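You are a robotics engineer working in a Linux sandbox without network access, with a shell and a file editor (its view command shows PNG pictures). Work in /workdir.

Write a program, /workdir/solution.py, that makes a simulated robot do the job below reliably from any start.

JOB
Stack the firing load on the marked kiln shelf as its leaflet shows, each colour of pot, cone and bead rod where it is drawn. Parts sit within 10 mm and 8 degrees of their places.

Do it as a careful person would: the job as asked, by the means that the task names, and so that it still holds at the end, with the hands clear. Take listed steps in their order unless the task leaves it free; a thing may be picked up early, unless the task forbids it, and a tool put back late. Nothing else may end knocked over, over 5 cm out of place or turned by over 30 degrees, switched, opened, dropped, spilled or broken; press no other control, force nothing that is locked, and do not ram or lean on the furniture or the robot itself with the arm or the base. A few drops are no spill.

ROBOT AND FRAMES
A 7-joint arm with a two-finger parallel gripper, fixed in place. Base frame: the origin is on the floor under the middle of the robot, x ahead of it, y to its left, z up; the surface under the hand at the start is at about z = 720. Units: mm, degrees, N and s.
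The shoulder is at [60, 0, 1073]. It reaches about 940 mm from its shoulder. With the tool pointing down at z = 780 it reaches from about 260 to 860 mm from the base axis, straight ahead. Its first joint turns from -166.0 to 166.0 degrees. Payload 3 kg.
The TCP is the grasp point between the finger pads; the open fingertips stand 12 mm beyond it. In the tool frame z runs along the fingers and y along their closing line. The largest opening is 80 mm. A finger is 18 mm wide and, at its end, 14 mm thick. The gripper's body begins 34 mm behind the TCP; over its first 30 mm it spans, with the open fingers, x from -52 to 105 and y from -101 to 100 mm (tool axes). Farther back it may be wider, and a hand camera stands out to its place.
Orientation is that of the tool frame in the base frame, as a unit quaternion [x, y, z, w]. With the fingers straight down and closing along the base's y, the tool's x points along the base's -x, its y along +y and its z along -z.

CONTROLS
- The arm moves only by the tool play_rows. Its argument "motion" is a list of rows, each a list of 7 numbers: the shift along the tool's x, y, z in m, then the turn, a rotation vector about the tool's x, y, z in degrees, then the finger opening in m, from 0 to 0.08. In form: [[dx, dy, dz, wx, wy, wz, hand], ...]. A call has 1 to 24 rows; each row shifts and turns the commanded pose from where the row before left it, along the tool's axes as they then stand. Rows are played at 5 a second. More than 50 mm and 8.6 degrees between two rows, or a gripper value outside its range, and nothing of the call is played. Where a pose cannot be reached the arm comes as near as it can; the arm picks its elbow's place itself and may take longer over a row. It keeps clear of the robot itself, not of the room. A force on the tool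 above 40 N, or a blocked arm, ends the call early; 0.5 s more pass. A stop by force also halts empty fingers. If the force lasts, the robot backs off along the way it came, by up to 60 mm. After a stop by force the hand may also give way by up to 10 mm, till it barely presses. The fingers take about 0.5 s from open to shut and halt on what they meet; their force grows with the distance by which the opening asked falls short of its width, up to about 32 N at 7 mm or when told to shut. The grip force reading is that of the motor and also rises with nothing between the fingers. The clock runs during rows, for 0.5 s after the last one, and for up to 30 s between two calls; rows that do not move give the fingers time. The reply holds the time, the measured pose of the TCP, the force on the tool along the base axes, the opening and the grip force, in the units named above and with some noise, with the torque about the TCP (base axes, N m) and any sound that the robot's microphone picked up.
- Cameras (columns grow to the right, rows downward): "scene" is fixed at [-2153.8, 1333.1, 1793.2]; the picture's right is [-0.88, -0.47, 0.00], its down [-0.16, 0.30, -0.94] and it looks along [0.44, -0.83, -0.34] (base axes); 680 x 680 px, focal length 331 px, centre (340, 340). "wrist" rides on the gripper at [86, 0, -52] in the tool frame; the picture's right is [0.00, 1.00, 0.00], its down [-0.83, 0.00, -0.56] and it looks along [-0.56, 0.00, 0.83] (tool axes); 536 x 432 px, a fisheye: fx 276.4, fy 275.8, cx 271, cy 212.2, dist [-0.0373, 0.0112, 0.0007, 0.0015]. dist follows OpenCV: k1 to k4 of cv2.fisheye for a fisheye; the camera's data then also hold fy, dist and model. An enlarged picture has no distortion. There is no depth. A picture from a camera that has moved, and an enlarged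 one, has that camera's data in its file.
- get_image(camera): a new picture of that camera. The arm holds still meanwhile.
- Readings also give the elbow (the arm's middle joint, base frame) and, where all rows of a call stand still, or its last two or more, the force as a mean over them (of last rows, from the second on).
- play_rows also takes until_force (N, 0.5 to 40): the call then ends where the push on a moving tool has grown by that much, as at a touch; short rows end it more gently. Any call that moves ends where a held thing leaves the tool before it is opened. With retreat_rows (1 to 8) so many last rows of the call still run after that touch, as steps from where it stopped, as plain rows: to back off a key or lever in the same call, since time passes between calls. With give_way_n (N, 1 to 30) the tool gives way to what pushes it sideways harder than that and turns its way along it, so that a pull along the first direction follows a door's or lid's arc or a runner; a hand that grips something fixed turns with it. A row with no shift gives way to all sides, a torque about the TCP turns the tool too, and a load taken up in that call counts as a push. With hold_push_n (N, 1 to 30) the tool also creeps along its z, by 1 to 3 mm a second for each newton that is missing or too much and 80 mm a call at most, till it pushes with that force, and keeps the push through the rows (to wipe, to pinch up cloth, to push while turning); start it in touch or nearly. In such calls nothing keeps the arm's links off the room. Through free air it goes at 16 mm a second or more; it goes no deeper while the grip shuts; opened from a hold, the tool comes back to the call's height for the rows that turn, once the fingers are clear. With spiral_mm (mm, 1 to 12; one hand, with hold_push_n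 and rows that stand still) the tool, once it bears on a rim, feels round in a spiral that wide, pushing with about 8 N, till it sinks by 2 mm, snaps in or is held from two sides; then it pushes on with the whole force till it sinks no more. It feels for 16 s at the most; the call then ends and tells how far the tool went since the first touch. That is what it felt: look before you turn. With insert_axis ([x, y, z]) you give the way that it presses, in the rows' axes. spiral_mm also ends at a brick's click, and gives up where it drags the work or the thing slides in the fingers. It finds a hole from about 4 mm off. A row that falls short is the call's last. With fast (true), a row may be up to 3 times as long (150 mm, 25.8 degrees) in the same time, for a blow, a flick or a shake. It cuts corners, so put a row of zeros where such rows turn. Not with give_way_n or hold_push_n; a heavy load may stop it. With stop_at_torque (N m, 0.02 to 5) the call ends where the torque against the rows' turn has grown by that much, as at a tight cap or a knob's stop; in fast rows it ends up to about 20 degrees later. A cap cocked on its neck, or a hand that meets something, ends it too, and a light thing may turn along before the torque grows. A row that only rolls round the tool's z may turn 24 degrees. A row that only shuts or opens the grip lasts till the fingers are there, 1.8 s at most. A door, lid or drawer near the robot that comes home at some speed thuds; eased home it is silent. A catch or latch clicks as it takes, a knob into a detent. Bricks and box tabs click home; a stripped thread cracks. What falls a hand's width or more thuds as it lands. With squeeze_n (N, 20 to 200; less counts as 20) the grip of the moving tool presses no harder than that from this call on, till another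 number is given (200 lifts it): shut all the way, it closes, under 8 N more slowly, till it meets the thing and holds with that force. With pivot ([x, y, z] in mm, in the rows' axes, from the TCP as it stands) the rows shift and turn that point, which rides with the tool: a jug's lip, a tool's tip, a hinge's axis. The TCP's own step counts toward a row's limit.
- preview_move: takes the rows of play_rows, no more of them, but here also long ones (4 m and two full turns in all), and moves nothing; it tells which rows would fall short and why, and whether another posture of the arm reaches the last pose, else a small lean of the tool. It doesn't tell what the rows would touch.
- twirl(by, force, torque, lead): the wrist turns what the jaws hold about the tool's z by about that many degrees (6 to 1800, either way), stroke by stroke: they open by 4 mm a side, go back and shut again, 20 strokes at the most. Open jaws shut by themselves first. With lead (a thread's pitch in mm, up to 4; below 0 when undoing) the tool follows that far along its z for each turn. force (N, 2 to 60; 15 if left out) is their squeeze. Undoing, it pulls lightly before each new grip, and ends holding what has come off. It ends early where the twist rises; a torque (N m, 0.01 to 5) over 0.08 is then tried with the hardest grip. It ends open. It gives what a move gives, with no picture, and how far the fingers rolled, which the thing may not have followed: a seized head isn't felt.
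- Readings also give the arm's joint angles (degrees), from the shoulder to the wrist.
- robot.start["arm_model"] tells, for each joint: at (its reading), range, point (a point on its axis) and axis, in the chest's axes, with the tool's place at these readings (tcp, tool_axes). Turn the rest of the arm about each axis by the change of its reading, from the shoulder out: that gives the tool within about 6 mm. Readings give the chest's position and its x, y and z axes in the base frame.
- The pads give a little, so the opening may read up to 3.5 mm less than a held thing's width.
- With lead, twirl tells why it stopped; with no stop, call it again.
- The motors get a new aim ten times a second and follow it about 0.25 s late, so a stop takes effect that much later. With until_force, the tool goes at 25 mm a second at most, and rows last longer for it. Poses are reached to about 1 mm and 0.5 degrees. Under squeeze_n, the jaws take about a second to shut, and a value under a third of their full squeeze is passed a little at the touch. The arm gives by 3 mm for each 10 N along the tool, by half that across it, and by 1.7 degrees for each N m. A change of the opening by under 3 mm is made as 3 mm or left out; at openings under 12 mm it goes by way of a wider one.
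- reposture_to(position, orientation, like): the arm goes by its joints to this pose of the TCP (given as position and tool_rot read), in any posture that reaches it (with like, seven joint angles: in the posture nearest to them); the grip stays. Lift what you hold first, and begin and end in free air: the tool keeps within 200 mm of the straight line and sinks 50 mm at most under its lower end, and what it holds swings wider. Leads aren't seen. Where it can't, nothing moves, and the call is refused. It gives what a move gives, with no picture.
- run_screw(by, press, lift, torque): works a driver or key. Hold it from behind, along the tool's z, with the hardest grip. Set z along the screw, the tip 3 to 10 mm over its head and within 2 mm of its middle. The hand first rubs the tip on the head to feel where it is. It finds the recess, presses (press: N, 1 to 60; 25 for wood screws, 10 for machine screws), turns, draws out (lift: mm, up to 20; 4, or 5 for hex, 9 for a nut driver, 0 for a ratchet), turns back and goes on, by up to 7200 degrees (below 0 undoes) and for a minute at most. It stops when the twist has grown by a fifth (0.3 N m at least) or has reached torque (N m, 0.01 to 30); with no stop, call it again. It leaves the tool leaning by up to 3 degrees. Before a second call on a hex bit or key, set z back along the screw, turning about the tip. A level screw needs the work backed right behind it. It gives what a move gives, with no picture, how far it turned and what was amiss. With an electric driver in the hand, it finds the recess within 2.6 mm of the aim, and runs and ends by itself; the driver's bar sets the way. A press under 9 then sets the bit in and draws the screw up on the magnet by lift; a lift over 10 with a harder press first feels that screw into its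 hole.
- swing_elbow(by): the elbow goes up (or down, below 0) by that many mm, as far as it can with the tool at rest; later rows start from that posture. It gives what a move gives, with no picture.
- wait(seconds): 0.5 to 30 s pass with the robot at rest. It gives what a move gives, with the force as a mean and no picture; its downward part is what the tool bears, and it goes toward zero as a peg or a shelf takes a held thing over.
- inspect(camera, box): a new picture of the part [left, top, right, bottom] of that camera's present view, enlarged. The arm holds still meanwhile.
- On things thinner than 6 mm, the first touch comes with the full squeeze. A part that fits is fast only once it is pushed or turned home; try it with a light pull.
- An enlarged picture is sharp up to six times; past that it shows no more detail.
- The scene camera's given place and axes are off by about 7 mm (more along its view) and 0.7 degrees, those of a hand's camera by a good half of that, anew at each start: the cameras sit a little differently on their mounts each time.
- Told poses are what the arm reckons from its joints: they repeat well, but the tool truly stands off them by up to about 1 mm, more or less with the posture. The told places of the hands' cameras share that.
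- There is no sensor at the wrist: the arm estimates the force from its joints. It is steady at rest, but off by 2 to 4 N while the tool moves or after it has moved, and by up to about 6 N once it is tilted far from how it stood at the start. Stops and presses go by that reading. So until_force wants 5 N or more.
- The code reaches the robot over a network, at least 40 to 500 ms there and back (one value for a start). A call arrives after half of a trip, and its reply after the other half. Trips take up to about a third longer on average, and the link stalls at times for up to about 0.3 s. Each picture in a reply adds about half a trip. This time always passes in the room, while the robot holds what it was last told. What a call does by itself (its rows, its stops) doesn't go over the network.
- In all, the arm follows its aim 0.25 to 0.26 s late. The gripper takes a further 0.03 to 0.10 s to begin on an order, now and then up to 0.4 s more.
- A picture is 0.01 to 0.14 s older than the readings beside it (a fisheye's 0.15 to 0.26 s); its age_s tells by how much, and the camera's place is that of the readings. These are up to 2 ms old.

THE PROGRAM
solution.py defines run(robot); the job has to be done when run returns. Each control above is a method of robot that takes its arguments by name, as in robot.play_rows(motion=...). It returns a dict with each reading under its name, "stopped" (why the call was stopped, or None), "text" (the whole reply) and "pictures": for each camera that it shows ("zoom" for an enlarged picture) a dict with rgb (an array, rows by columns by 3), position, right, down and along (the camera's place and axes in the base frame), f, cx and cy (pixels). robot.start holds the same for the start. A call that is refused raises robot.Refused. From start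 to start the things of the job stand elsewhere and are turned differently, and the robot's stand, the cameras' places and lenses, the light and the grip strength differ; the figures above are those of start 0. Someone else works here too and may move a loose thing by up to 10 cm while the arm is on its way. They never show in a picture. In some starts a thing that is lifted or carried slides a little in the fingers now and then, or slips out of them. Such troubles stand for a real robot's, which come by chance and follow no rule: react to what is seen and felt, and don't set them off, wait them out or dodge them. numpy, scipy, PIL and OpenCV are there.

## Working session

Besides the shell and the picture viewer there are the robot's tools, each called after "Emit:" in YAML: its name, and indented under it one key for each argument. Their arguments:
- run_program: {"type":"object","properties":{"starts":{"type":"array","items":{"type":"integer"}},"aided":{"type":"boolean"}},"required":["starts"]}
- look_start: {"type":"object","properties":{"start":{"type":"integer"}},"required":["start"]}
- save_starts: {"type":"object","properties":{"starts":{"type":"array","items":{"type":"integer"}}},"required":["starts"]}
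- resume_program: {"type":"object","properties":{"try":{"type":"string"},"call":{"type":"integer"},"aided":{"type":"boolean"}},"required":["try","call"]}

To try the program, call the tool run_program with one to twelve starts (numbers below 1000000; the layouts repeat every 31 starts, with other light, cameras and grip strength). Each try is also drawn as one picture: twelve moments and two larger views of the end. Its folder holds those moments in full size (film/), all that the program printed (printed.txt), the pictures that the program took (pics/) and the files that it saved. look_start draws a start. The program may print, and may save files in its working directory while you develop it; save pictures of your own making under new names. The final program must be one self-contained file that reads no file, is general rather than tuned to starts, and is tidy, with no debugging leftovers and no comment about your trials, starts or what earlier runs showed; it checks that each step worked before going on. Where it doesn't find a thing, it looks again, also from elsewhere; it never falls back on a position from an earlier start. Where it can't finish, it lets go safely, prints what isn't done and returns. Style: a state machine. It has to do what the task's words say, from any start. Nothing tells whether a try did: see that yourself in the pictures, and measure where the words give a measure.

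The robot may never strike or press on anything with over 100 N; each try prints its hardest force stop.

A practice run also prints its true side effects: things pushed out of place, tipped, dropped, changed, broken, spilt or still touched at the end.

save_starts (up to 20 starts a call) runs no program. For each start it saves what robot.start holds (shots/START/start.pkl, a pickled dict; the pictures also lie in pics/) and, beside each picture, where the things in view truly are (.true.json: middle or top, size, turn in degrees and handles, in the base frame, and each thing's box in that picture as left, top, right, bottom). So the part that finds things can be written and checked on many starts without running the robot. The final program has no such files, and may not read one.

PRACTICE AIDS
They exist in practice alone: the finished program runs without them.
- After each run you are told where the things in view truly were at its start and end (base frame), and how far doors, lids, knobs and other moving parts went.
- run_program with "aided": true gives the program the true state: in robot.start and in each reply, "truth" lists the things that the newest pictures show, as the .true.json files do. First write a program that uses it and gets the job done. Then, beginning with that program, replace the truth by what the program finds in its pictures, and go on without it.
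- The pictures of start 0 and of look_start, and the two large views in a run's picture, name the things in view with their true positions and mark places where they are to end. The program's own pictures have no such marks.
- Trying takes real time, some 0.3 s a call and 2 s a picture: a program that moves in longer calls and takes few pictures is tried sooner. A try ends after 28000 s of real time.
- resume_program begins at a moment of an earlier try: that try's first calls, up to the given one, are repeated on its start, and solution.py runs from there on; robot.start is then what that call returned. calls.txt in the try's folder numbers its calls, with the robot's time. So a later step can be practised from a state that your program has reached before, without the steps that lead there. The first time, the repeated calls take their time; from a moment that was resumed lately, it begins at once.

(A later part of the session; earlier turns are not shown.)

```bash
cd /workdir && sed -n 1,300p src/70_job.py
```

```text
# ---------------------------------------------------------------------------------- the job

GOOD_FIT = 0.55
SHELF_CREEP = np.array([2.1, 1.1, 0])  # how far the plain shelf moves while its near edge is let down
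STOCK = ("shelf", "rack", "holder", "pot", "post", "stilt", "cone", "rod")


class Job:
    """The state machine. Each state is a method that does its step, checks it and returns the next state."""

    def __init__(self, robot):
        self.arm = Arm(robot)
        self.bench = self.rough_frame = None
        self.slots = []
        self.slot = self.thing = self.move = self.in_hand = None
        self.parking = False
        self.rounds = collections.Counter()
        self.checked = set()

    def run(self):
        state, troubles = self.find_shelf, 0
        while state:
            try:
                state = state()
            except Trouble as trouble:
                print(f"{state.__name__}: {trouble}")
                troubles += 1
                state = None if state == self.finish else self.recover if troubles < 30 else self.finish
        self.report()

    # ------------------------------------------------------------------ getting about and looking

    def space(self, without=(), step=0):
        """The room on the bench; with a step of the leaflet, as it will be once that step is done."""
        carried = [self.thing] if self.in_hand is not None else []
        to_come = [slot for slot in self.slots if slot.step <= step and not self.filling(slot)]
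        return Space(self.bench, self.arm.chain, [*without, *carried], to_come)

    def parking_move(self, thing, held=None, without=()):
        """A move to a free spot from which the thing can be taken however high the load stands."""
        return plan_parking(self.space([thing, *without]), self.space([thing, *without], 5), thing, held)

    def travel(self, target):
        """Go to a pose by the lowest way that is clear; False if there is none."""
        arm = self.arm
        load = None if self.in_hand is None else (self.thing.kind.shape, self.in_hand)
        route = plan_route(self.space(), arm.joints, arm.opening, target, load)
        if route:
            up, over, joints = route
            if distance(up, arm.tool) > 3:
                arm.go(up)
            arm.swing(over, joints)
            if distance(over, target) > 1:
                arm.go(target)
        return bool(route)

    def look(self, target, ways, radius=None):
        """A view of a target from the first of the ways, each (heading, lean, away, aim), that is open."""
        arm, space = self.arm, self.space()
        for way in ways:
            tool = arm.viewpoint(target, *way)
            joints = arm.chain.posture(tool)
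            if joints is not None and space.room(joints, arm.opening) > 25 and self.travel(tool):
                return arm.picture(None if radius is None else target, radius)
        return None

    def look_round(self, thing, count=2):
        """Close views of a thing from different sides, as little hidden as can be."""
        shape, target, others = thing.kind.shape, thing.middle, self.bench.screens([thing])
        points, away = apply(thing.pose, shape.core), 190 + 1.2 * shape.radius
        outward = bearing(target) + 17 * self.rounds["survey"]

        def sight(way):
            return tool_axes(*way[:2])[:, 2]

        def hidden(way):
            eye = target - away * sight(way)
            behind = [s.hides(apply(invert(T), points), apply(invert(T), eye), 3) for s, T in others]
            return round(5 * np.any(behind + [np.zeros(len(points), bool)], 0).mean())

        ways = sorted(((outward + side, lean, away, aim) for lean, aim in ((30, 28), (42, 28), (30, 10), (15, 28))
                       for side in (-45, 45, -90, 90, 0, 135, -135, 180)), key=hidden)
        views = []
        while len(views) < count:
            ways = [way for way in ways if all(angle(sight(way), target - view.eye) > 30 for view in views)]
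            view = self.look(target, ways, shape.radius + 22)
            if view is None:
                raise Trouble(f"no view of the {thing.kind.name} can be had")
            views.append(view)
        return views

    def refit(self, thing, views, spread, reach=5.0):
        """Fit a thing that is known fairly well to new views; False if they do not bear it out."""
        merit, T = best_fit(thing.kind, thing.colour, [thing.pose], views, self.bench.screens([thing]),
                            spread=spread, reach=reach)
        if merit > GOOD_FIT:
            thing.pose = T
        return merit > GOOD_FIT

    def remeasure(self, thing):
        """Measure a thing from close by; one that is not there is forgotten."""
        merit, T = measure(self.bench, thing, self.look_round(thing))
        if merit < GOOD_FIT:
            self.bench.things.remove(thing)
            raise Trouble(f"the {thing.title} is not where it was last seen")
        thing.pose = T

    def filling(self, slot, gap=6.0, turned=6.0):
        """The thing that is in a slot, or None."""
        fits = [t for t in self.bench.things if slot.suits(t) and np.all(np.less(slot.miss(t), (gap, turned)))]
        return fits[0] if fits else None

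    # ------------------------------------------------------------------ finding things

    def find_shelf(self):
        arm = self.arm
        arm.go(shifted(arm.tool, Z * max(0, 1100 - arm.tool[2, 3])))
        best = (0.0, None)
        for heading, out in ((30, 600), (-15, 600), (5, 520), (65, 560), (-50, 560), (100, 560), (-85, 560)):
            tool = arm.viewpoint(turn(Z, heading) @ (out, 0, 720), heading, 12, 500, 24)
            if (joints := arm.chain.posture(tool)) is not None:
                arm.swing(tool, joints)
                best = max(best, spot_marks(arm.picture(), 720 - TABLE), key=lambda found: found[0])
            if best[0] > 0.5:
                break
        if best[0] < 0.25:
            raise Trouble("the marked shelf is not in sight")
        self.rough_frame = best[1]
        return self.calibrate_camera

    def calibrate_camera(self):
        """Look at the marks from several sides, keeping well clear of where the leaflet may stand."""
        frame = self.rough_frame
        self.bench = Bench(frame)
        self.bench.fixed += [(LEAFLET, frame @ pose((u, 135, TABLE))) for u in (-100, 100)]
        ahead = bearing(frame[:3, 1])
        ways = ((0, 0, 300, 30), (0, 40, 300, 40), (75, 25, 280, 30), (-75, 25, 280, 20), (160, 10, 260, 30),
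                (20, 15, 190, 35))
        views = [self.look(frame[:3, 3], [(ahead + side + more, *rest) for more in (0, -15, 15)], 135)
                 for side, *rest in ways]
        views = [view for view in views if view]
        frame, share = calibrate(views, frame, self.arm.calibration) if len(views) > 3 else (frame, 0)
        if share < 0.7:
            raise Trouble("the shelf's marks do not fit the views")
        self.bench.frame, self.bench.fixed[0] = frame, (BOARD, frame)
        return self.read_leaflet

    def read_leaflet(self):
        frame = self.bench.frame
        for side, u in ((0, -30), (15, -30), (-15, 30), (0, -100), (0, 100)):
            ways = [(bearing(frame[:3, 1]) + side, lean, 400, 26) for lean in (55, 45, 35)]
            view = self.look(apply(frame, (u, 235, 115)), ways, 270)
            page, support = spot_page(view, frame) if view else (None, 0)
            if support < 0.5:
                continue
            colours = {}
            for name, (spots, _, _) in DRAWN.items():
                middle = apply(page, (*np.mean(list(spots.values()), 0), 0))
                colours[name] = read_colours(self.arm.picture(middle, 70), page, name)
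            if all(colours.values()):
                self.bench.fixed[1:] = [(LEAFLET, flat(*page[:3, 3], bearing(page[:3, 0])))]
                self.slots = loading_order(frame, colours)
                return self.survey
        raise Trouble("the leaflet cannot be read")

    def sweep(self):
        """Wide views along the board, from other places each time."""
        frame, shift = self.bench.frame, self.rounds["survey"] % 3
        self.rounds["survey"] += 1
        self.arm.set_fingers(80)
        views = []
        for i, u in enumerate(np.linspace(-390, 390, 6) + (0, 50, -50)[shift]):
            target = apply(frame, (u, (-30, -90, 20)[shift], BOARD_TOP))
            leans = (14, 22, 30, 4) if (i + shift) % 2 else (-8, 0, 8, 16, 24, 32)
            views.append(self.look(target, [(heading, lean, 370, 26) for lean in leans
                                            for heading in (bearing(frame[:3, 1]), bearing(target))]))
        return [view for view in views if view]

    def survey(self):
        """Find all parts, and forget those that are no longer where they were."""
        bench, views = self.bench, self.sweep()
        placed = [self.filling(slot) for slot in self.slots]
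        bench.things = [t for t in bench.things if (t in placed or t.kind.shape is SHELF) and self.stayed(t, views)]
        wanted = collections.Counter((slot.kind, slot.colour) for slot in self.slots)
        for thorough in (False, True):
            for kind, colour in sorted(wanted, key=lambda key: STOCK.index(key[0].name)):
                missing = wanted[kind, colour] - sum((t.kind, t.colour) == (kind, colour) for t in bench.things)
                if missing:
                    detect(bench, views, kind, colour, missing, range(len(kind.rests) if thorough else kind.usual))
        for thing in bench.things:
            bench.note_fitting(thing)
        if len(bench.things) < len(self.slots) and self.rounds["survey"] < 3:
            return self.survey
        self.checked.discard("room")
        return self.choose

    def stayed(self, thing, views):
        """Whether a thing's colour still shows at its place, as far as that is in sight."""
        points, others = apply(thing.pose, thing.kind.shape.core), self.bench.screens([thing])
        seen = np.concatenate([view.labels_at(points[unhidden(points, view, others)]) for view in views])
        return len(seen) < len(points) or np.mean(seen == LABEL[thing.colour]) > 0.35

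    # ------------------------------------------------------------------ choosing and planning

    def choose(self):
        """Take up the first slot that is not filled; check each tier before it is covered and at the end."""
        if "room" not in self.checked:
            return self.make_room
        roofed = any(slot.kind.shape is SHELF and self.filling(slot, 15, 15) for slot in self.slots)
        open_slots = [slot for slot in self.slots if not self.filling(slot) and not (roofed and slot.step < 5)]
        tier = "upper" if not open_slots else "lower" if open_slots[0].kind.shape is SHELF and not roofed else None
        if tier and tier not in self.checked:
            return self.inspect_load
        if not open_slots:
            return self.finish
        self.slot = slot = open_slots[0]
        self.rounds[slot] += 1
        if self.rounds[slot] > 8:
            return self.finish
        self.checked -= {"upper"} if slot.step >= 5 else {"upper", "lower"}
        taken = [self.filling(other) for other in self.slots]
        loose = [t for t in self.bench.things if slot.suits(t) and t not in taken]
        if not loose:
            return self.survey
        loose.sort(key=lambda t: slot.miss(t)[0])
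        self.thing = loose[0 if slot.miss(loose[0])[0] < 30 else (self.rounds[slot] - 1) // 2 % len(loose)]
        riders = [self.filling(other, 20, 180) for other in self.slots if slot in other.on and other.step != 5]
        self.parking = any(riders)
        self.thing = next((rider for rider in riders if rider), self.thing)
        return self.locate

    def make_room(self):
        """Set aside any part that the hand could no longer get at once the load under it stands."""
        placed = [self.filling(slot) for slot in self.slots]
        steps = {t: next(slot.step for slot in self.slots if slot.suits(t)) for t in self.bench.things}
        for thing in sorted(self.bench.things, key=steps.get):
            if thing in placed or thing.kind.name in FITTINGS or distance(thing.pose, self.bench.frame) > 270:
                continue
            gone = [thing] + [t for t in steps if t not in placed and steps[t] < steps[thing]]
            now, later = (plan_move(space, thing, [thing.pose])
                          for space in (self.space([thing]), self.space(gone, steps[thing] - 1)))
            if now and (not later or later.cost > now.cost + 40) and self.way_cleared([thing]):
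                return self.locate
        self.checked.add("room")
        return self.choose

    def locate(self):
        """Measure the chosen thing from close by."""
        thing = self.thing
        self.arm.set_fingers(80)
        self.remeasure(thing)
        if not self.parking and self.filling(self.slot, 4, 4) is thing and self.rounds[self.slot] > 1:
            return self.choose
        return self.plan_shelf if thing.kind.shape is SHELF else self.plan

    def plan(self):
        """Plan the move to the slot; failing that, clear the way or set the thing down afresh first."""
        thing, slot = self.thing, self.slot
        if not self.parking:
            if self.way_cleared([t for t in self.bench.things if t is not thing and slot.blocked_by(t)]):
                return self.locate
            self.move = plan_move(self.space([thing]), thing, [slot.pose])
            if self.move:
                return self.pick
        self.parking, self.move = True, self.parking_move(thing)
        if self.move:
            return self.pick
        near = sorted((t for t in self.bench.things if t is not thing and t.kind.shape is not SHELF),
                      key=lambda t: np.linalg.norm(t.middle - thing.middle))[:3]
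        if self.way_cleared([t for t in near if self.parking_move(thing, without=[t])]):
            return self.locate
        raise Trouble(f"there is no way to take the {thing.title}")

    def way_cleared(self, things):
        """Make it the errand to set the first loose one of these things aside, if there is one."""
        placed = [self.filling(slot) for slot in self.slots]
        loose = [t for t in things if t not in placed and t.kind.shape is not SHELF]
        if loose and self.rounds["cleared"] < 12:
            self.rounds["cleared"] += 1
            self.thing, self.parking = loose[0], True
            return True
        return False

    # ------------------------------------------------------------------ moving a part

    def pick(self):
        arm, thing, grip = self.arm, self.thing, self.move.grip
        if not self.travel(arm.chain.eased(backed(thing.pose @ grip.tool, HOVER))):
            raise Trouble("there is no clear way to the part")
        view = arm.picture(thing.middle, thing.kind.shape.radius + 18)
        if not self.refit(thing, [view], (2, 2, 0.4, 0.5, 0.5, 2), 3.0):
            raise Trouble(f"the {thing.title} has moved")
        tool = thing.pose @ grip.tool
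        arm.set_fingers(self.move.pick_opening)
        arm.go(backed(tool, 22), 5, until_force=8)
        arm.go(tool, 4, until_force=8)
        if distance(arm.tool, tool) > 0.8:
            arm.go(tool, 2, until_force=8)
        arm.set_fingers(0)
        if abs(arm.opening - grip.width + 1) > 4.5:
```

```bash
cd /workdir && sed -n 300,570p src/70_job.py
```

```text
        if abs(arm.opening - grip.width + 1) > 4.5:
            raise Trouble("the fingers did not close on the part")
        self.in_hand = invert(grip.tool)
        arm.go(shifted(arm.tool, 15 * Z), 4)
        arm.go(arm.chain.eased(shifted(arm.tool, 25 * Z)), 10)
        return self.carry

    def carry(self):
        self.check_hold()
        if not self.travel(self.arm.chain.eased(shifted(self.move.goal @ invert(self.in_hand), 40 * Z))):
            raise Trouble("there is no clear way to the part's place")
        return self.set_down

    def check_hold(self):
        if self.arm.opening < 2.5:
            raise Trouble(f"the {self.thing.title} has slipped out of the fingers")

    def see_in_hand(self):
        """See whether the part has slid between the fingers, and if so, how it sits now."""
        arm, thing = self.arm, self.thing
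        expected = arm.tool @ self.in_hand
        view = arm.picture(apply(expected, thing.kind.shape.middle), thing.kind.shape.radius + 18)
        self.check_hold()
        how = dict(spread=(3, 1, 3, 2, 4, 2), reach=3.0, axes=arm.tool[:3, :3])
        merit, T = best_fit(thing.kind, thing.colour, [expected], [view], (), **how)
        if merit < GOOD_FIT + 0.05:
            slid = [shifted(arm.tool @ pose(R=turn(Y, by)) @ self.in_hand, way) for by in (0, -12, 12, -25, 25, -40, 40)
                    for way in (0 * Z, -5 * Z, -11 * Z, 6 * arm.tool[:3, 0], -6 * arm.tool[:3, 0])]
            how.update(spread=(4, 1, 4, 3, 10, 3), reach=4.0)
            merit, T = max((merit + 0.08, T), best_fit(thing.kind, thing.colour, slid, [view], (), **how),
                           key=lambda found: found[0])
        moved = np.linalg.norm(apply(T, thing.kind.shape.corners) - apply(expected, thing.kind.shape.corners), axis=1)
        if merit > GOOD_FIT - 0.1 and moved.max() > 3.5:
            self.in_hand = invert(arm.tool) @ T

    def set_down(self):
        """Lower the part till it is felt to stand at the height where it should."""
        arm, thing = self.arm, self.thing
        for _ in range(4):
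            self.see_in_hand()
            tool = self.move.goal @ invert(self.in_hand)
            planned = self.move.goal @ self.move.grip.tool
            if distance(tool, planned) > 6 or angle(tool[:3, 2], planned[:3, 2]) > 8:
                return self.replan
            if thing.kind.shape is CONE and not self.parking:
                self.aim_cone()
                tool = arm.tool.copy()
                tool[2, 3] = (self.move.goal @ invert(self.in_hand))[2, 3]
            else:
                arm.go(shifted(tool, 20 * Z), 10)
                if not arm.move(shifted(tool, 6 * Z), 4, until_force=7):
                    arm.go(shifted(tool, 5 * Z), 2)
            arm.move(shifted(tool, -6 * Z), 1.2, until_force=5)
            self.check_hold()
            if arm.tool[2, 3] < tool[2, 3] + 3:
                return self.release
            arm.go(shifted(tool, 30 * Z), 5)
        raise Trouble(f"the {thing.title} does not go down to its place")

    def aim_cone(self):
        """Bring the cone's foot just over its hole, by views that show both."""
        arm, cone, holder = self.arm, self.thing, self.filling(self.slot.on[0], 15, 15)
        rim_over_floor = 16 - HOLE_FLOOR
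        for above in (8, 3, 3, 3, 3, 3, 3):
            hole = holder.pose @ pose((np.round(apply(invert(holder.pose), self.slot.pose[:3, 3])[0] / 32) * 32, 0, 16))
            goal = pose(hole[:3, 3] + above * Z, self.move.goal[:3, :3])
            error = difference(arm.tool @ self.in_hand, goal)
            if above == 3 and np.linalg.norm(error[:2]) < 0.55 and abs(error[2]) < 1.5:
                break
            arm.go(goal @ invert(self.in_hand), 3, until_force=7)
            view = arm.picture(apply(goal, (0, 0, 15)), 55)
            cone.pose = arm.tool @ self.in_hand
            self.refit(holder, [view], (2, 2, 0.2, 0.1, 0.1, 1), 2.0)
            if self.refit(cone, [view], (1.5, 1.5, 1.5, 2, 2, 2), 2.0):
                self.in_hand = invert(arm.tool) @ cone.pose
        self.move.goal[2, 3] = hole[2, 3] - rim_over_floor

    def replan(self):
        """The part has slid in the fingers: find a way to set it down as it sits now."""
        thing, grip = self.thing, Grip(invert(self.in_hand), self.move.grip.width, 0)
        thing.pose = self.arm.tool @ self.in_hand
        move = None if self.parking else plan_move(self.space(), thing, [self.slot.pose], grip)
        if move is None:
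            self.parking, move = True, self.parking_move(thing, grip)
        self.rounds["replanned"] += 1
        if move is None or self.rounds["replanned"] > 20:
            raise Trouble(f"the {thing.title} sits badly in the fingers")
        self.move = move
        return self.carry

    def release(self):
        arm, thing = self.arm, self.thing
        thing.pose = pose((arm.tool @ self.in_hand)[:3, 3], self.move.goal[:3, :3])
        thing.pose[2, 3] = self.move.goal[2, 3]
        arm.set_fingers(self.move.release_opening)
        self.in_hand = None
        arm.go(backed(arm.tool, 20), 5)
        arm.go(arm.chain.eased(backed(arm.tool, HOVER - 20)), 15)
        return self.verify

    def verify(self):
        """See where the part has come to rest; one that is not well in its slot is taken up again."""
        arm, thing = self.arm, self.thing
        arm.set_fingers(80)
        view = arm.picture(thing.middle, thing.kind.shape.radius + 18)
        if not self.refit(thing, [view], (3, 3, 0.5, 0.4, 0.4, 4)):
            self.remeasure(thing)
        return self.choose

    # ------------------------------------------------------------------ the plain shelf

    def edge_grip(self, shelf, hinge, lifted, pitch, opening, sunk=0.0):
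        """The tool at the shelf's left edge, with the lower pad under it, and the opening.

        The shelf is lifted by an angle about a hinge (point, axis), and the fingers point down by pitch."""
        point, axis = hinge
        lift = pose(point, turn(axis, lifted)) @ pose(-point) @ shelf
        R = lift[:3, :3] @ np.array([-Y, -Z, X]).T @ turn(X, lifted - pitch)
        under_pad = apply(lift, (-73, -10, 0))
        return pose(under_pad - max(opening, 9) / 2 * R[:, 1] + 5.5 * R[:, 2] - sunk * Z, R), opening

    def post_hinge(self):
        """The line through the outer top corners of the back and the right post."""
        posts = [self.filling(slot, 15, 15) or slot for slot in self.slots if slot.kind.shape is POST]
        back, right, _ = (apply(post.pose, POST.middle) + self.bench.frame[:3, :3] @ (12, 12, 35) for post in posts)
        return right, unit(back - right)

    def plan_shelf(self):
        """Plan how the fingers get under the plain shelf and lift its edge, and make room for that."""
        shelf, frame = self.thing, self.bench.frame
        T = min((shelf.pose @ same for same in shelf.kind.alike), key=lambda P: angle(P[:3, 0], frame[:3, 0]))
        if angle(T[:3, 2], Z) > 4 or T[2, 3] < frame[2, 3] + 20:
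            print("The plain shelf lies where the fingers cannot get under it.")
            return self.finish
        shelf.pose = T = flat(*T[:3, 3], bearing(T[:3, 0]))
        if T[2, 3] > frame[2, 3] + 55:
            self.move = self.lifting(T, self.post_hinge())[::-1]
        else:
            rails = next((P for shape, P in self.bench.fixed if shape is RAILS), T)
            hinge = apply(rails, (46.5, 0, 0)), rails[:3, 1]
            self.move = [self.edge_grip(T, hinge, 0, 30, 80, 4)]
            self.move += [self.edge_grip(T, hinge, by, 30 - by, 80) for by in np.arange(0, 10.1)]
            self.move += [self.edge_grip(T, hinge, by, 20, 148 - 6.8 * by) for by in np.arange(10.5, 20.1, 0.5)]
        way = self.move + self.lifting(self.slot.pose, self.post_hinge())
        way = way[::4] + [(shifted(tool, -45 * T[:3, 0]), opening) for tool, opening in (way[0], way[-1])]
        others = [t for t in self.bench.things if t is not shelf]
        blocking = [t for t in others if min(solid.gap(apply(invert(tool) @ t.pose, t.kind.shape.skin)).min()
                                             for tool, opening in way for solid in hand_solids(round(opening))) < 8]
        return self.locate if self.way_cleared(blocking) else self.lift_shelf

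    def lifting(self, shelf, hinge):
        """The way from holding the shelf tilted on two posts to having it lie on all three, let go."""
        path = [self.edge_grip(shelf, hinge, 17 * (1 - k), 17 + 8 * k, 12 + 60 * k) for k in np.linspace(0, 1, 18)]
        return path + [self.edge_grip(shelf, hinge, 0, 25, 72, 4)]

    def lift_shelf(self):
        arm, shelf, (tool, opening) = self.arm, self.thing, self.move[0]
        outside = shifted(tool, -45 * shelf.pose[:3, 0])
        if not self.travel(shifted(outside, 130 * Z)):
            raise Trouble("there is no clear way to the plain shelf")
        arm.set_fingers(opening)
        arm.go(outside, 15)
        view = arm.picture(apply(shelf.pose, (-60, 0, 5)), 200)
        if fit(SHELF, shelf.pose, [view], self.bench.screens([shelf]), (2, 2, 1, 0.5, 0.5, 1))[1] < 0.4:
            raise Trouble("the plain shelf has moved")
        arm.go(tool, 5, until_force=10)
        if stopped := arm.follow(self.move):
            raise Trouble(f"the arm stopped: {stopped}")
        arm.set_fingers(0)
        if abs(arm.opening - 8.5) > 3.5:
            raise Trouble("the fingers did not close on the plain shelf")
        self.in_hand = invert(self.edge_grip(np.eye(4), (0 * Z, Y), 0, 0, 9)[0])
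        arm.go(shifted(arm.tool, 30 * Z), 6)
        return self.lay_shelf

    def shelf_slide(self):
        """Where the fingers have come to be on the shelf, against where they were meant to be."""
        arm = self.arm
        view = arm.picture(apply(arm.tool @ self.in_hand, (-80, 0, 4)), 200)
        self.check_hold()
        support, seen = 0.0, None
        for starts in ([(0, 4, 0)], itertools.product((-9, -4, 0, 4), (-2, 4, 10), (-8, -4, 0, 4, 8))):
            for x, z, by in starts if support < 0.8 else ():
                start = arm.tool @ pose((x, 0, z), turn(Y, by)) @ self.in_hand
                T, share = fit(SHELF_CLOSE_UP, start, [view], (), (3, 1, 4, 1, 3, 1), 5.0, arm.tool[:3, :3])
                support, seen = max((support, seen), (share, T), key=lambda found: found[0])
        slide = invert(seen) @ arm.tool @ self.in_hand if support > 0.6 else pose((-4, 0, 0))
        return flat(*slide[:2, 3], 0, bearing(slide[:3, 0]))

    def lay_shelf(self):
        """Set the shelf's far side on two posts, then let its near edge down on the opening finger."""
        arm, shelf, hinge = self.arm, self.thing, self.post_hinge()
        over = shifted(self.lifting(self.slot.pose, hinge)[0][0], 45 * Z)
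        arm.go(shifted(arm.tool, Z * (over[2, 3] - arm.tool[2, 3])), 10)
        arm.go(over, 12)
        arm.go(shifted(over, -25 * Z), 8)
        path = self.lifting(self.slot.pose @ pose(-SHELF_CREEP) @ self.shelf_slide(), hinge)
        arm.go(shifted(path[0][0], 6 * Z), 4)
        arm.go(shifted(path[0][0], 5 * Z), 4)
        arm.go(path[0][0], 1.5)
        self.check_hold()
        shelf.pose, self.in_hand = self.slot.pose, None
        if stopped := arm.follow(path):
            raise Trouble(f"the arm stopped: {stopped}")
        arm.go(shifted(arm.tool, -45 * shelf.pose[:3, 0]), 8)
        arm.go(shifted(arm.tool, 110 * Z), 20)
        arm.set_fingers(80)
        if not self.refit(shelf, self.look_round(shelf), (8, 8, 2, 2, 2, 5), 10.0):
            raise Trouble("the plain shelf is not where it was laid")
        return self.choose

    # ------------------------------------------------------------------ checking and ending

    def inspect_load(self):
        """Measure every part of the tier that is in sight."""
        upper = any(slot.kind.shape is SHELF and self.filling(slot, 15, 15) for slot in self.slots)
        frame = self.bench.frame
        target, ahead = apply(frame, (0, 0, 95 if upper else 25)), bearing(frame[:3, 1])
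        self.arm.set_fingers(80)
        views = [self.look(target, [(ahead + side, lean, 260, 28) for side in sides for lean in (28, 18)], 135)
                 for sides in ((-65, -40), (0, 15), (65, 40))]
        for slot in self.slots:
            thing = self.filling(slot)
            if thing and (slot.step >= 5) == upper and slot.kind.shape is not STILT:
                if not self.refit(thing, [view for view in views if view], (3, 3, 1.5, 2, 2, 3), 4.0):
                    self.remeasure(thing)
        self.checked.add("upper" if upper else "lower")
        return self.choose

    def recover(self):
        """Get the hand free and clear, then look at the bench anew."""
        if not self.slots:
            return self.find_shelf
        self.let_go()
        return self.survey

    def let_go(self):
        """Set down whatever is in the fingers and draw the hand back."""
        arm, thing = self.arm, self.thing
        if self.in_hand is not None:
            held, self.bench.things = arm.opening > 2.5, [t for t in self.bench.things if t is not thing]
            if held and thing.kind.shape is not SHELF:
                thing.pose = arm.tool @ self.in_hand
                move = self.parking_move(thing, Grip(invert(self.in_hand), arm.opening, 0))
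                with contextlib.suppress(Trouble):
                    if move:
                        self.travel(shifted(move.goal @ invert(self.in_hand), 40 * Z))
            if held:
                arm.move(shifted(arm.tool, -250 * Z), 3, until_force=6)
            self.in_hand = None
        if arm.width == 0:
            arm.set_fingers(min(arm.opening + 14, 80))
        arm.move(backed(arm.tool, 45), 8)
        arm.move(shifted(arm.tool, 40 * Z), 15)

    def finish(self):
        if self.slots:
            self.let_go()
        self.arm.go(shifted(self.arm.tool, Z * max(0, 1020 - self.arm.tool[2, 3])))
        return None

    def report(self):
        undone = [slot.title for slot in self.slots if not self.filling(slot, 10, 8)]
        if not self.slots:
            print("Not done: the marked shelf or its leaflet was not found, so nothing was moved.")
        else:
            print(f"Not done: {', '.join(undone)}." if undone else "The load is stacked as the leaflet shows.")


def run(robot):
    Job(robot).run()
```

```bash
cd /workdir && cat src/40_bench.py src/25_fit.py dev/debug.py dev/build.sh
```

```text
# ---------------------------------------------------------------------------------- the bench

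# The board carries the marked shelf, the sockets carry the cones and so on: each of these fittings
# is given in the frame of the thing by which it is found.
BOARD = Shape([box((-400, 400), (-210, 120), (-19, -9), 8), box((-101, 101), (-101, 101), (-9, 0), 5)])
SOCKET = Shape([box((-19, 19), (-19, 19), (0, 10))])
RAILS = Shape([box(xs, (-53, 53), (-40, 0), 5) for xs in ((-47, -31), (31, 47))])
ROD_REST = Shape([box(xs, (-18, 18), (-13, 12)) for xs in ((-53, -45), (45, 53))])
LEAFLET = Shape([Solid([(x, y, z) for x in (-212, 212) for y, z in ((-4, -4), (146, 262), (195, -4))], 10)])
FITTINGS = {"cone": SOCKET, "shelf": RAILS, "rod": ROD_REST}
TABLE, BOARD_TOP = -19.0, -9.0
CELL = 2.5


class Bench:
    """What is known to stand on the bench. Its frame is that of the marked shelf's top."""

    def __init__(self, frame):
        self.frame = frame
        self.things = []
        self.fixed, self.fitted = [(BOARD, frame)], set()

    def bodies(self, without=()):
        """Everything as (shape, pose)."""
        return self.fixed + [(t.kind.shape, t.pose) for t in self.things if t not in without]

    def screens(self, without=()):
        """What may hide a thing from the camera."""
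        return [body for body in self.bodies(without) if body[0] not in (BOARD, SOCKET, ROD_REST)]

    def note_fitting(self, thing):
        """Add the socket, the rest or the rails that a thing is first found on."""
        shape, key = FITTINGS.get(thing.kind.name), (thing.kind, thing.colour)
        if shape and key not in self.fitted:
            self.fitted.add(key)
            self.fixed.append((shape, pose(thing.middle - Z * thing.kind.shape.middle, self.frame[:3, :3])))

    def ground(self, points, shelves=True):
        """The height of the table, the board or the shelf at the points."""
        height = np.full(points.shape[:-1], self.frame[2, 3] + TABLE)
        slabs = [(solid, self.frame) for solid in BOARD.solids]
        slabs += [(SHELF.solids[0], t.pose) for t in self.things if shelves and t.kind.shape is SHELF]
        for solid, T in slabs:
            local = apply(invert(T), points)[..., :2]
            over = np.all((local > solid.corners.min(0)[:2]) & (local < solid.corners.max(0)[:2]), -1)
            height[over] = np.maximum(height[over], T[2, 3] + solid.corners[:, 2].max())
        return height

    def settled(self, shape, T, raised=0.0):
        """The pose let down till the shape touches the ground."""
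        points = apply(T, shape.skin)
        return shifted(T, Z * ((self.ground(points) - points[:, 2]).max() + raised))

    def leaning(self, shape, T):
        """The poses that a thing may have here: level, or tipped over an edge."""
        points = apply(T, shape.skin)
        ground = self.ground(points)
        if np.ptp(ground) < 1:
            return [T]
        uphill = unit(((ground - ground.mean()) @ points) * (1, 1, 0))
        middle = T @ pose(shape.middle)
        tipped = [nudged(middle, np.r_[0, 0, 0, by * np.cross(uphill, Z)]) @ pose(-shape.middle) for by in (17, 30)]
        return [T, shifted(T, -Z * np.ptp(ground))] + [self.settled(shape, P) for P in tipped]


def likeness(kind, colour, T, views, others):
    """How well a colour fills a thing's outline in the views and ends there, up to 1."""
    shape = kind.shape
    halo = shape.skin[::3] + 6 * unit(shape.skin[::3] - shape.middle)
    inside, outside = [], []
    for view in views:
        eye = apply(invert(T), view.eye)
        core, beside = apply(T, shape.core), apply(T, halo[~shape.hides(halo + 300 * unit(halo - eye), eye, 2.5)])
        inside.extend(view.shows(core[unhidden(core, view, others)], colour))
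        outside.extend(view.labels_at(beside[unhidden(beside, view, others)]) == LABEL[colour])
    return float(np.mean(inside) - 0.5 * np.mean(outside or [0])) if len(inside) > 10 else 0.0


def best_fit(kind, colour, starts, views, others, **how):
    """The best of the fits from several starts, as its merit (up to 1) and its pose."""
    fits = sorted((fit(kind.shape, T, views, others, **how) for T in starts), key=lambda f: -f[1])[:3]
    return max(((support * likeness(kind, colour, T, views, others), T) for T, support in fits), key=lambda f: f[0])


def plan_view(bench, views, colour, height):
    """A map of the bench that tells how surely a colour is met at that height over the ground."""
    us, vs = np.meshgrid(np.arange(-570, 570, CELL), np.arange(-270, 270, CELL))
    points = apply(bench.frame, np.stack([us, vs, 0 * us], -1))
    points[..., 2] = bench.ground(points) + height
    doubt = np.full(len(LABEL), 0.5)
    doubt[[LABEL["wood"], LABEL["table"], LABEL[colour]]] = 1.5, 1.5, 0
    votes, against = np.zeros((2,) + us.shape, np.float32)
    for view in views:
        uv, sight = view.project(points), unit(points - view.eye)
        weight = view.covers(uv) * (sight @ view.tool[:3, 0] > -0.72) * np.clip(-3 * sight[..., 2] - 1.5, 0, 1)
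        labels = view.labels_at(points)
        votes += weight * (labels == LABEL[colour])
        against += weight * doubt[labels]
    return points, votes / (votes + against + 0.2)


@functools.cache
def stencils(kind, rest):
    """A part's cross-section at each yaw, with a border that counts against it."""
    R, height, _ = kind.rests[rest]
    corners = kind.shape.corners @ R.T
    foot = pose(-(R @ kind.shape.middle) * (1, 1, 0) - Z * corners[:, 2].min(), R)
    reach = np.arange(-int(kind.shape.radius / CELL) - 4, int(kind.shape.radius / CELL) + 5) * CELL
    grid = np.stack([*np.meshgrid(reach, reach), np.full((len(reach),) * 2, height - 0.5)], -1)
    found = {}
    for yaw in range(0, 360, 6 if kind.shape.radius > 45 else 15):
        T = flat(0, 0, 0, yaw) @ foot
        gap = np.min([solid.gap(apply(invert(T), grid)) for solid in kind.shape.painted], 0)
        body = np.float32(gap < 0.4)
        border = cv2.dilate(body, np.ones((7, 7))) - cv2.dilate(body, np.ones((3, 3)))
        found.setdefault(body.tobytes(), (T, body / body.sum() - 0.6 * border / border.sum()))
    return list(found.values())


def candidates(bench, views, kind, colour, rest, count):
    """The poses, in one way of lying, at which the plan view shows something like this part."""
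    _, height, raised = kind.rests[rest]
    points, sure = plan_view(bench, views, colour, height + raised)
    shapes = stencils(kind, rest)
    scores = np.array([cv2.filter2D(sure, -1, stencil, borderType=cv2.BORDER_CONSTANT) for _, stencil in shapes])
    best, found = scores.max(0), []
    while len(found) < count and best.max() > 0.15:
        row, column = np.unravel_index(best.argmax(), best.shape)
        T = pose(points[row, column], bench.frame[:3, :3]) @ shapes[scores[:, row, column].argmax()][0]
        found.append(bench.settled(kind.shape, T, raised))
        cv2.circle(best, (int(column), int(row)), int(0.7 * kind.shape.radius / CELL), 0, -1)
    return found


def overlaps(thing, other):
    core = apply(invert(other.pose) @ thing.pose, thing.kind.shape.core)
    return np.mean(other.kind.shape.hull.gap(core) < 0) > 0.25


def detect(bench, views, kind, colour, count, rests):
    """Add up to so many parts of a kind and colour, as the views show them, to the bench."""
    found = []
    for rest in rests:
        for T in candidates(bench, views, kind, colour, rest, count + 2):
            near = sorted(views, key=lambda view: np.linalg.norm(view.eye - T[:3, 3]))[:4]
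            starts = [T] if kind.rests[rest][2] else bench.leaning(kind.shape, T)
            if kind.shape is not STILT:
                starts = [start @ flat(0, 0, 0, yaw) for start in starts for yaw in kind.guesses[:1 if rest else 9]]
            found.append(best_fit(kind, colour, starts, near, bench.screens(), spread=(6, 6, 3, 5, 5, 12)))
    for merit, T in sorted(found, key=lambda f: -f[0]):
        thing = Thing(kind, colour, T)
        if count and merit > 0.3 and not any(overlaps(thing, other) for other in bench.things):
            bench.things.append(thing)
            count -= 1
    return found


def measure(bench, thing, views):
    """Fit a thing to close views, trying the poses that a rough sighting leaves open."""
    kind, others = thing.kind, bench.screens([thing])
    starts = [thing.pose]
    if angle(thing.pose[:3, 2], Z) < 45 and kind.shape not in (SHELF, ROD, CONE):
        level = pose(thing.middle, turn(Z, bearing(thing.pose[:3, 0]))) @ pose(-kind.shape.middle)
        starts += bench.leaning(kind.shape, bench.settled(kind.shape, level))
    merit, T = best_fit(kind, thing.colour, starts, views, others, spread=(6, 6, 5, 10, 10, 10))
    starts = [T @ flat(0, 0, 0, yaw) for yaw in kind.guesses]
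    return best_fit(kind, thing.colour, starts, views, others, spread=(3, 3, 3, 5, 5, 10), reach=3.0)


def unhidden(points, view, others):
    """Which points neither the hand nor one of the other things, given as (shape, pose), hides."""
    hidden = np.zeros(len(points), bool)
    into_tool = invert(view.tool)
    for solid in hand_solids(round(view.opening))[:2] + [PALM]:
        hidden |= solid.hides(apply(into_tool, points), apply(into_tool, view.eye), 0.5)
    for shape, T in others:
        hidden |= shape.hides(apply(invert(T), points), apply(invert(T), view.eye), 0.2)
    return ~hidden & view.covers(view.project(points))


def fit(shape, start, views, others=(), spread=(8, 8, 8, 12, 12, 12), reach=6.0, axes=np.eye(3)):
    """Move a shape till its edges lie on those in the views.

    spread tells how far it may be off, along and about the given axes, and reach how far to search
    at first. Returns the pose and the share of its outline that the pictures bear out."""
    spread = np.r_[spread, [0.25] * 2 * len(views)]
    stiffness, state = np.diag(spread ** -2.0), np.zeros(len(spread))
    about_middle, back = start @ pose(shape.middle), pose(-shape.middle)

    def placed(x):
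        return nudged(about_middle, np.r_[axes @ x[:3], axes @ x[3:6]]) @ back

    finest = max(0.7, 1.5 * min(view.pixel_size(start[:3, 3]) for view in views))
    outlines, support = {}, 0.0
    for k, span in enumerate(np.r_[reach, np.geomspace(reach, finest, 6), finest]):
        T = placed(state)
        moves = np.array([placed(state + 0.02 * e) for e in np.eye(len(state))[:6]])
        jacobians, misfits, weights = [], [], []
        for i, view in enumerate(views):
            if k % 3 == 0:
                points, tangents = shape.outline(apply(invert(T), view.eye))
                shows = unhidden(apply(T, points), view, others)
                outlines[i] = points[shows], tangents[shows]
            points, tangents = outlines[i]
            if len(points) < 3:
                continue
            mm, own = view.pixel_size(T[:3, 3]), slice(6 + 2 * i, 8 + 2 * i)
            aside = view.camera[:3, :2] @ state[own]
            uv, across, found, weight = find_edges(
                view, apply(T, points) + aside, tangents @ T[:3, :3].T, span / mm, shape.printed)
            moved = view.project(points @ moves[:, :3, :3].swapaxes(1, 2) + moves[:, None, :3, 3] + aside)
            jacobian = np.zeros((len(points), len(state)))
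            jacobian[:, :6] = ((moved - uv) * across).sum(2).T * mm / 0.02
            jacobian[:, own] = across
            jacobians.append(jacobian)
            misfits.append(found * mm)
            weights.append(weight)
        if sum(map(len, misfits)) < 12:
            return start, 0.0
        misfit, weight = np.concatenate(misfits), np.concatenate(weights)
        state += robust_step(np.vstack(jacobians), misfit, weight / 2, span / 3, stiffness, -state)
        support = np.mean(np.exp(-0.5 * (misfit / (0.5 * finest)) ** 2) * np.minimum(weight / 0.2, 1))
    return placed(state), float(support)




# ---- development only
import time as _time, traceback as _tb, pickle as _pk, io as _io, os as _os
np.set_printoptions(precision=1, suppress=True, linewidth=200)
_RESUME = None
_D = dict(truth=[], job=None, n=0, pics=0, t0=_time.time(), fits=[], states={})
_SHARED = {**{k: v for k, v in globals().items() if isinstance(v, (Shape, Page))}, **{'kind ' + k: v for k, v in KINDS.items()}}
_IDS = {id(v): k for k, v in _SHARED.items()}
_CLS = {k: v for k, v in globals().items() if isinstance(v, type) and k in 'Bench Thing Slot Move Grip Calibration Chain View'.split()}
class _P(_pk.Pickler):
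    def persistent_id(self, o): return _IDS.get(id(o)) or (('class ' + o.__name__) if isinstance(o, type) and _CLS.get(o.__name__) is o else None)
    def reducer_override(self, o):
        return (object.__new__, (type(o),), o.__dict__) if type(o) in _CLS.values() else NotImplemented
class _U(_pk.Unpickler):
    def persistent_load(self, k): return _CLS[k[6:]] if k.startswith('class ') else _SHARED[k]
def _dumps(o): f = _io.BytesIO(); _P(f).dump(o); return f.getvalue()
def _loads(b): return _U(_io.BytesIO(b)).load()
_call0 = Arm._call
def _call(self, control, **a):
    _D['n'] += 1
    s = _call0(self, control, **a)
    if control in ('inspect', 'get_image'): _D['truth'] = self.reading.get('truth') or []; _D['pics'] += 1
    if s: print('     stop', _D['n'], s[:16] if 'as much as' in s else s[:90], 'z', self.reading['position'][2], 'F', self.reading['ft_force'])
    if self.reading.get('text') and any(w in self.reading['text'].lower() for w in ('thud', 'click', 'crack', 'heard')): print('     sound', _D['n'], self.reading['text'][-200:])
    return s
Arm._call = _call
_bf0 = best_fit
def best_fit(kind, colour, starts, views, others, **how):
    m, T = _bf0(kind, colour, starts, views, others, **how)
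    if views and views[0].dist is None:
        mid = apply(T, kind.shape.middle); ts = [t for t in _D['truth'] if t['name'].endswith(kind.name) and 'marked' not in t['name']]
        e, t = '', None
        if ts:
            t = min(ts, key=lambda t: np.linalg.norm(mid - t['centre'])); e = f"err {mid - t['centre']} true {t['tilt']} {t['yaw']}"
        L = invert(_D['job'].bench.frame) @ T
        print(f"     #{_D['n']} {kind.name} {len(starts)}s{len(views)}v m{m:.2f} {L[:3,3]} t{angle(T[:3,2],Z):.1f} y{bearing(L[:3,0]):.1f} {e}")
        _D['fits'].append(_dumps(dict(n=_D['n'], kind=kind, colour=colour, merit=m, T=T, starts=starts, others=list(others), how=how, truth=t, views=[(v.told, v.tool, v.opening) for v in views])))
    return m, T
def _wrap(name):
    f = getattr(Job, name)
    @functools.wraps(f)
    def g(self):
        _D['job'] = self; a = self.arm
        if name in ('choose', 'plan', 'plan_shelf', 'lift_shelf', 'lay_shelf', 'set_down', 'carry', 'recover', 'pick'):
            _D['states'][_D['n'], name] = _dumps(({k: v for k, v in self.__dict__.items() if k != 'arm'}, a.calibration, a.width, {k: v for k, v in a.reading.items() if k not in ('pictures', 'truth', 'text')}))
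        if name not in ('choose', 'carry', 'release', 'plan', 'make_room', 'verify'):
            print(f"[{_D['n']} {a.reading['clock']:.0f}s] {name}", (('PARK ' + self.thing.kind.name if self.parking else self.slot.title)) if name == 'locate' else '')
        r = f(self)
        if name in ('plan', 'replan') and isinstance(self.move, Move) and r in (self.pick, self.carry):
            m = self.move; p, q = self.thing.pose @ m.grip.tool, m.goal @ m.grip.tool
            print(f"     cost {m.cost:.1f} tilts {angle(p[:3,2],-Z):.0f} {angle(q[:3,2],-Z):.0f} roll {a.chain.roll(p):.0f} {a.chain.roll(q):.0f} open {m.pick_opening} {m.release_opening} park {self.parking}")
        if name == 'pick': print('     held', a.opening)
        if name == 'set_down' and r == self.release: print('     down dz %.1f' % ((a.tool @ self.in_hand)[2,3] - self.move.goal[2,3]), 'slid', difference(invert(self.move.grip.tool), self.in_hand), 'o', a.opening)
        if name == 'survey': print('     found', len(self.bench.things), [(t.kind.name, *apply(invert(self.bench.frame), t.middle).round().astype(int).tolist()) for t in self.bench.things if not any(self.filling(s) is t for s in self.slots)] if self.rounds['survey'] > 1 else '')
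        if name == 'recover':
            _D['troubles'] = _D.get('troubles', 0) + 1
            if _D['troubles'] > _MOST: return self.finish
        return r
    setattr(Job, name, g)
_MOST = 6
_ss0 = Job.shelf_slide
def _ss(self):
    T = _ss0(self); print('     shelf slide', T[:3, 3], round(bearing(T[:3, 0]), 1)); return T
Job.shelf_slide = _ss
for _n, _f in list(vars(Job).items()):
    if callable(_f) and _f.__code__.co_argcount == 1 and _n in 'find_shelf calibrate_camera read_leaflet survey choose make_room locate plan pick carry set_down replan release verify plan_shelf lift_shelf lay_shelf inspect_load recover finish drag'.split(): _wrap(_n)
def run(robot):
    import builtins
    log = open('log.txt', 'w')
    global print
    def print(*a, **k):
        builtins.print(*a, file=log, flush=True)
        if not str(a[0]).startswith(('[', '   ')): builtins.print(f"[{_D['n']}]", *a)
    if _RESUME:
        d = _pk.load(open(_RESUME[0] + '/dbg.pkl', 'rb')); now = dict(robot.start)
        class _R:
            start = d['start']; Refused = robot.Refused
            def __getattr__(s, k): return getattr(robot, k)
        job = Job(_R()); fields, job.arm.calibration, job.arm.width, reading = _loads(d['states'][_RESUME[1:]])
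        job.__dict__.update(fields); job.arm.reading.update(reading); job.arm.reading.update(now); _D['n'] = _RESUME[1]
        job.find_shelf = lambda: setattr(job, 'find_shelf', functools.partial(Job.find_shelf, job)) or getattr(job, _RESUME[2])
        start = d['start']
    else: job = Job(robot); start = {k: v for k, v in robot.start.items() if k != 'truth'}; start['pictures'] = {'wrist': start['pictures']['wrist']}
    try: job.run()
    except Exception: print(_tb.format_exc())
    _pk.dump(dict(fits=_D['fits'], states=_D['states'], start=start, mounting=job.arm.calibration.mounting, white=job.arm.calibration.white, frame=job.bench and job.bench.frame), open('dbg.pkl', 'wb'))
    print('calls', _D['n'], 'pics', _D['pics'], 'real', round(_time.time() - _D['t0']), 'clock', job.arm.reading['clock'])
#!/bin/bash
# build.sh [debug [run call state]]: concatenates src/*.py into solution.py, with dev/debug.py appended if asked
cd /workdir; cat src/*.py ${1:+dev/debug.py} > solution.py
[ -n "$2" ] && sed -i "s#^_RESUME = None#_RESUME = ('/workdir/runs/$2', $3, '$4')#" solution.py
python3 -m py_compile solution.py && wc -l solution.py
```

```bash
cd /workdir && grep -n "" runs/014_start3/log.txt | sed -n '/#29[0-9]/,$p' | cut -c1-250 | head -90; cat runs/014_start3/printed.txt | head -30
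```

```text
101:     #291 post 1s1v m0.62 [ 69.3 -70.    0. ] t0.2 y179.2 err [-1.6 -2.4 -1.3] true 0 -45.0
102:[291 384s] locate tan post (left)
103:     #297 post 1s2v m0.90 [-483.    -7.2   -6.8] t89.9 y94.1 err [ 0.6 -1.1 -1. ] true 90 -131.0
104:     #297 post 3s2v m0.91 [-483.    -7.2   -6.8] t89.9 y94.1 err [ 0.6 -1.1 -1. ] true 90 -131.0
105:     cost 40.8 tilts 45 45 roll -19 -19 open 41 35 park True
106:[297 393s] pick 
107:     #300 post 1s1v m0.97 [-483.4   -7.4   -6.5] t89.8 y94.1 err [ 0.3 -1.  -0.6] true 90 -131.0
108:pick: the fingers did not close on the part
109:[304 404s] recover 
110:[307 408s] survey 
111:     found 17 [('shelf', -255, 15, 36), ('rack', 164, -130, 12), ('holder', 0, -181, -1), ('post', -484, 56, -6), ('cone', -175, -120, 21), ('cone', -135, -155, 21), ('cone', -174, -181, 20), ('rod', 315, -111, 12), ('rod', 315, -161, 12)]
112:[326 430s] locate tan post (left)
113:     #332 post 1s2v m0.94 [-519.6   53.9   -7. ] t90.2 y95.0 err [ 0.2 -0.6 -1.4] true 90 -130.0
114:     #332 post 3s2v m0.94 [-519.6   53.9   -7. ] t90.2 y95.0 err [ 0.2 -0.6 -1.4] true 90 -130.0
115:     cost 40.5 tilts 45 45 roll -20 -19 open 41 35 park True
116:[332 447s] pick 
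117:     stop 333 the force on the tool passed its limit at 248 N (the readings are from after the stop); th z 803.5 F [2.3, -2.4, -0.4]
118:pick: the arm stopped: the force on the tool passed its limit at 248 N (the readings are from after the stop); the commanded pose is now the measured one
119:[333 450s] recover 
120:[335 453s] survey 
121:     found 17 [('shelf', -255, 15, 36), ('rack', 158, -129, 12), ('holder', 0, -181, 0), ('post', -485, 56, -7), ('cone', -174, -120, 22), ('cone', -134, -155, 21), ('cone', -174, -180, 21), ('rod', 316, -111, 11), ('rod', 316, -161, 11)]
122:[353 474s] locate tan post (left)
123:     #359 post 1s2v m0.93 [-519.6   53.9   -6.7] t90.0 y95.0 err [ 0.2 -0.6 -1. ] true 90 -130.0
124:     #359 post 3s2v m0.92 [-519.6   53.9   -6.7] t90.0 y95.0 err [ 0.2 -0.6 -1. ] true 90 -130.0
125:     cost 40.6 tilts 45 45 roll -20 -19 open 41 35 park True
126:[359 491s] pick 
127:     stop 360 the force on the tool passed its limit at 138 N (the readings are from after the stop); th z 804.2 F [0.6, -1.8, 1.0]
128:pick: the arm stopped: the force on the tool passed its limit at 138 N (the readings are from after the stop); the commanded pose is now the measured one
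129:[360 494s] recover 
130:[362 496s] survey 
131:     found 17 [('shelf', -255, 15, 36), ('rack', 157, -129, 12), ('holder', 0, -181, 0), ('post', -486, 57, -8), ('cone', -175, -121, 22), ('cone', -134, -156, 21), ('cone', -175, -180, 23), ('rod', 316, -111, 11), ('rod', 315, -161, 11)]
132:[380 516s] locate tan post (left)
133:     #386 post 1s2v m0.95 [-519.6   53.8   -6.7] t90.0 y94.9 err [ 0.1 -0.7 -1. ] true 90 -130.0
134:     #386 post 3s2v m0.95 [-519.6   53.8   -6.7] t90.0 y94.9 err [ 0.1 -0.7 -1. ] true 90 -130.0
135:     cost 40.6 tilts 45 45 roll -20 -19 open 41 35 park True
136:[386 532s] pick 
137:     stop 387 the force on the tool passed its limit at 62 N (the readings are from after the stop); the z 800.1 F [-1.0, -1.7, 1.0]
138:pick: the arm stopped: the force on the tool passed its limit at 62 N (the readings are from after the stop); the commanded pose is now the measured one
139:[387 535s] recover 
140:[389 538s] survey 
141:     found 17 [('shelf', -255, 15, 36), ('rack', 164, -130, 12), ('holder', 0, -181, 0), ('post', -485, 56, -6), ('cone', -175, -120, 21), ('cone', -135, -155, 21), ('cone', -175, -180, 21), ('rod', 315, -111, 11), ('rod', 315, -161, 12)]
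142:[407 556s] locate tan post (left)
143:     #413 post 1s2v m0.93 [-519.6   54.    -6.9] t89.9 y94.9 err [ 0.2 -0.6 -1.2] true 90 -130.0
144:     #413 post 3s2v m0.93 [-519.6   54.    -6.9] t89.9 y94.9 err [ 0.2 -0.6 -1.2] true 90 -130.0
145:     cost 40.7 tilts 45 45 roll -20 -19 open 41 35 park True
146:[413 573s] pick 
147:     stop 414 the force on the tool passed its limit at 127 N (the readings are from after the stop); th z 816.1 F [1.1, -0.9, 0.8]
148:pick: the arm stopped: the force on the tool passed its limit at 127 N (the readings are from after the stop); the commanded pose is now the measured one
149:[414 576s] recover 
150:[416 580s] survey 
151:     found 17 [('shelf', -255, 15, 36), ('rack', 158, -129, 12), ('holder', 0, -181, 0), ('post', -485, 56, -6), ('cone', -174, -120, 21), ('cone', -134, -155, 22), ('cone', -174, -180, 22), ('rod', 315, -111, 11), ('rod', 315, -160, 12)]
152:[434 600s] locate tan post (left)
153:     #441 post 1s2v m0.93 [-519.5   53.8   -6.6] t90.1 y94.9 err [ 0.2 -0.8 -1. ] true 90 -130.0
154:     #441 post 3s2v m0.93 [-519.5   53.8   -6.6] t90.1 y94.9 err [ 0.2 -0.8 -1. ] true 90 -130.0
155:     cost 40.5 tilts 45 45 roll -20 -19 open 41 35 park True
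156:[441 616s] pick 
157:     stop 442 the force on the tool passed its limit at 95 N (the readings are from after the stop); the z 825.5 F [1.0, -2.0, 0.9]
158:pick: the arm stopped: the force on the tool passed its limit at 95 N (the readings are from after the stop); the commanded pose is now the measured one
159:[442 619s] recover 
160:[444 622s] survey 
161:     found 17 [('shelf', -255, 15, 36), ('rack', 157, -129, 12), ('holder', 0, -181, 0), ('post', -485, 57, -8), ('cone', -174, -119, 22), ('cone', -134, -156, 21), ('cone', -175, -180, 22), ('rod', 316, -111, 11), ('rod', 316, -161, 11)]
162:[462 642s] locate tan post (left)
163:     #469 post 1s2v m0.94 [-519.4   53.8   -6.8] t89.8 y95.0 err [ 0.2 -0.8 -1. ] true 90 -130.0
164:     #469 post 3s2v m0.94 [-519.4   53.8   -6.8] t89.8 y95.0 err [ 0.2 -0.8 -1. ] true 90 -130.0
165:     cost 40.8 tilts 45 45 roll -20 -19 open 41 35 park True
166:[469 660s] pick 
167:     stop 470 the force on the tool passed its limit at 69 N (the readings are from after the stop); the z 833.1 F [0.5, -0.6, -0.6]
168:pick: the arm stopped: the force on the tool passed its limit at 69 N (the readings are from after the stop); the commanded pose is now the measured one
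169:[470 663s] recover 
170:[472 666s] finish 
171:Not done: tan post (left), white shelf (on the posts), tan rack (back), clay holder (front), red cone (left), yellow cone (middle), grey cone (right), orange rod (front), purple rod (back).
172:calls 475 pics 108 real 665 clock 669.8
[304] pick: the fingers did not close on the part
[333] pick: the arm stopped: the force on the tool passed its limit at 248 N (the readings are from after the stop); the commanded pose is now the measured one
[360] pick: the arm stopped: the force on the tool passed its limit at 138 N (the readings are from after the stop); the commanded pose is now the measured one
[387] pick: the arm stopped: the force on the tool passed its limit at 62 N (the readings are from after the stop); the commanded pose is now the measured one
[414] pick: the arm stopped: the force on the tool passed its limit at 127 N (the readings are from after the stop); the commanded pose is now the measured one
[442] pick: the arm stopped: the force on the tool passed its limit at 95 N (the readings are from after the stop); the commanded pose is now the measured one
[470] pick: the arm stopped: the force on the tool passed its limit at 69 N (the readings are from after the stop); the commanded pose is now the measured one
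[475] Not done: tan post (left), white shelf (on the posts), tan rack (back), clay holder (front), red cone (left), yellow cone (middle), grey cone (right), orange rod (front), purple rod (back).
[475] calls 475 pics 108 real 665 clock 669.8
```

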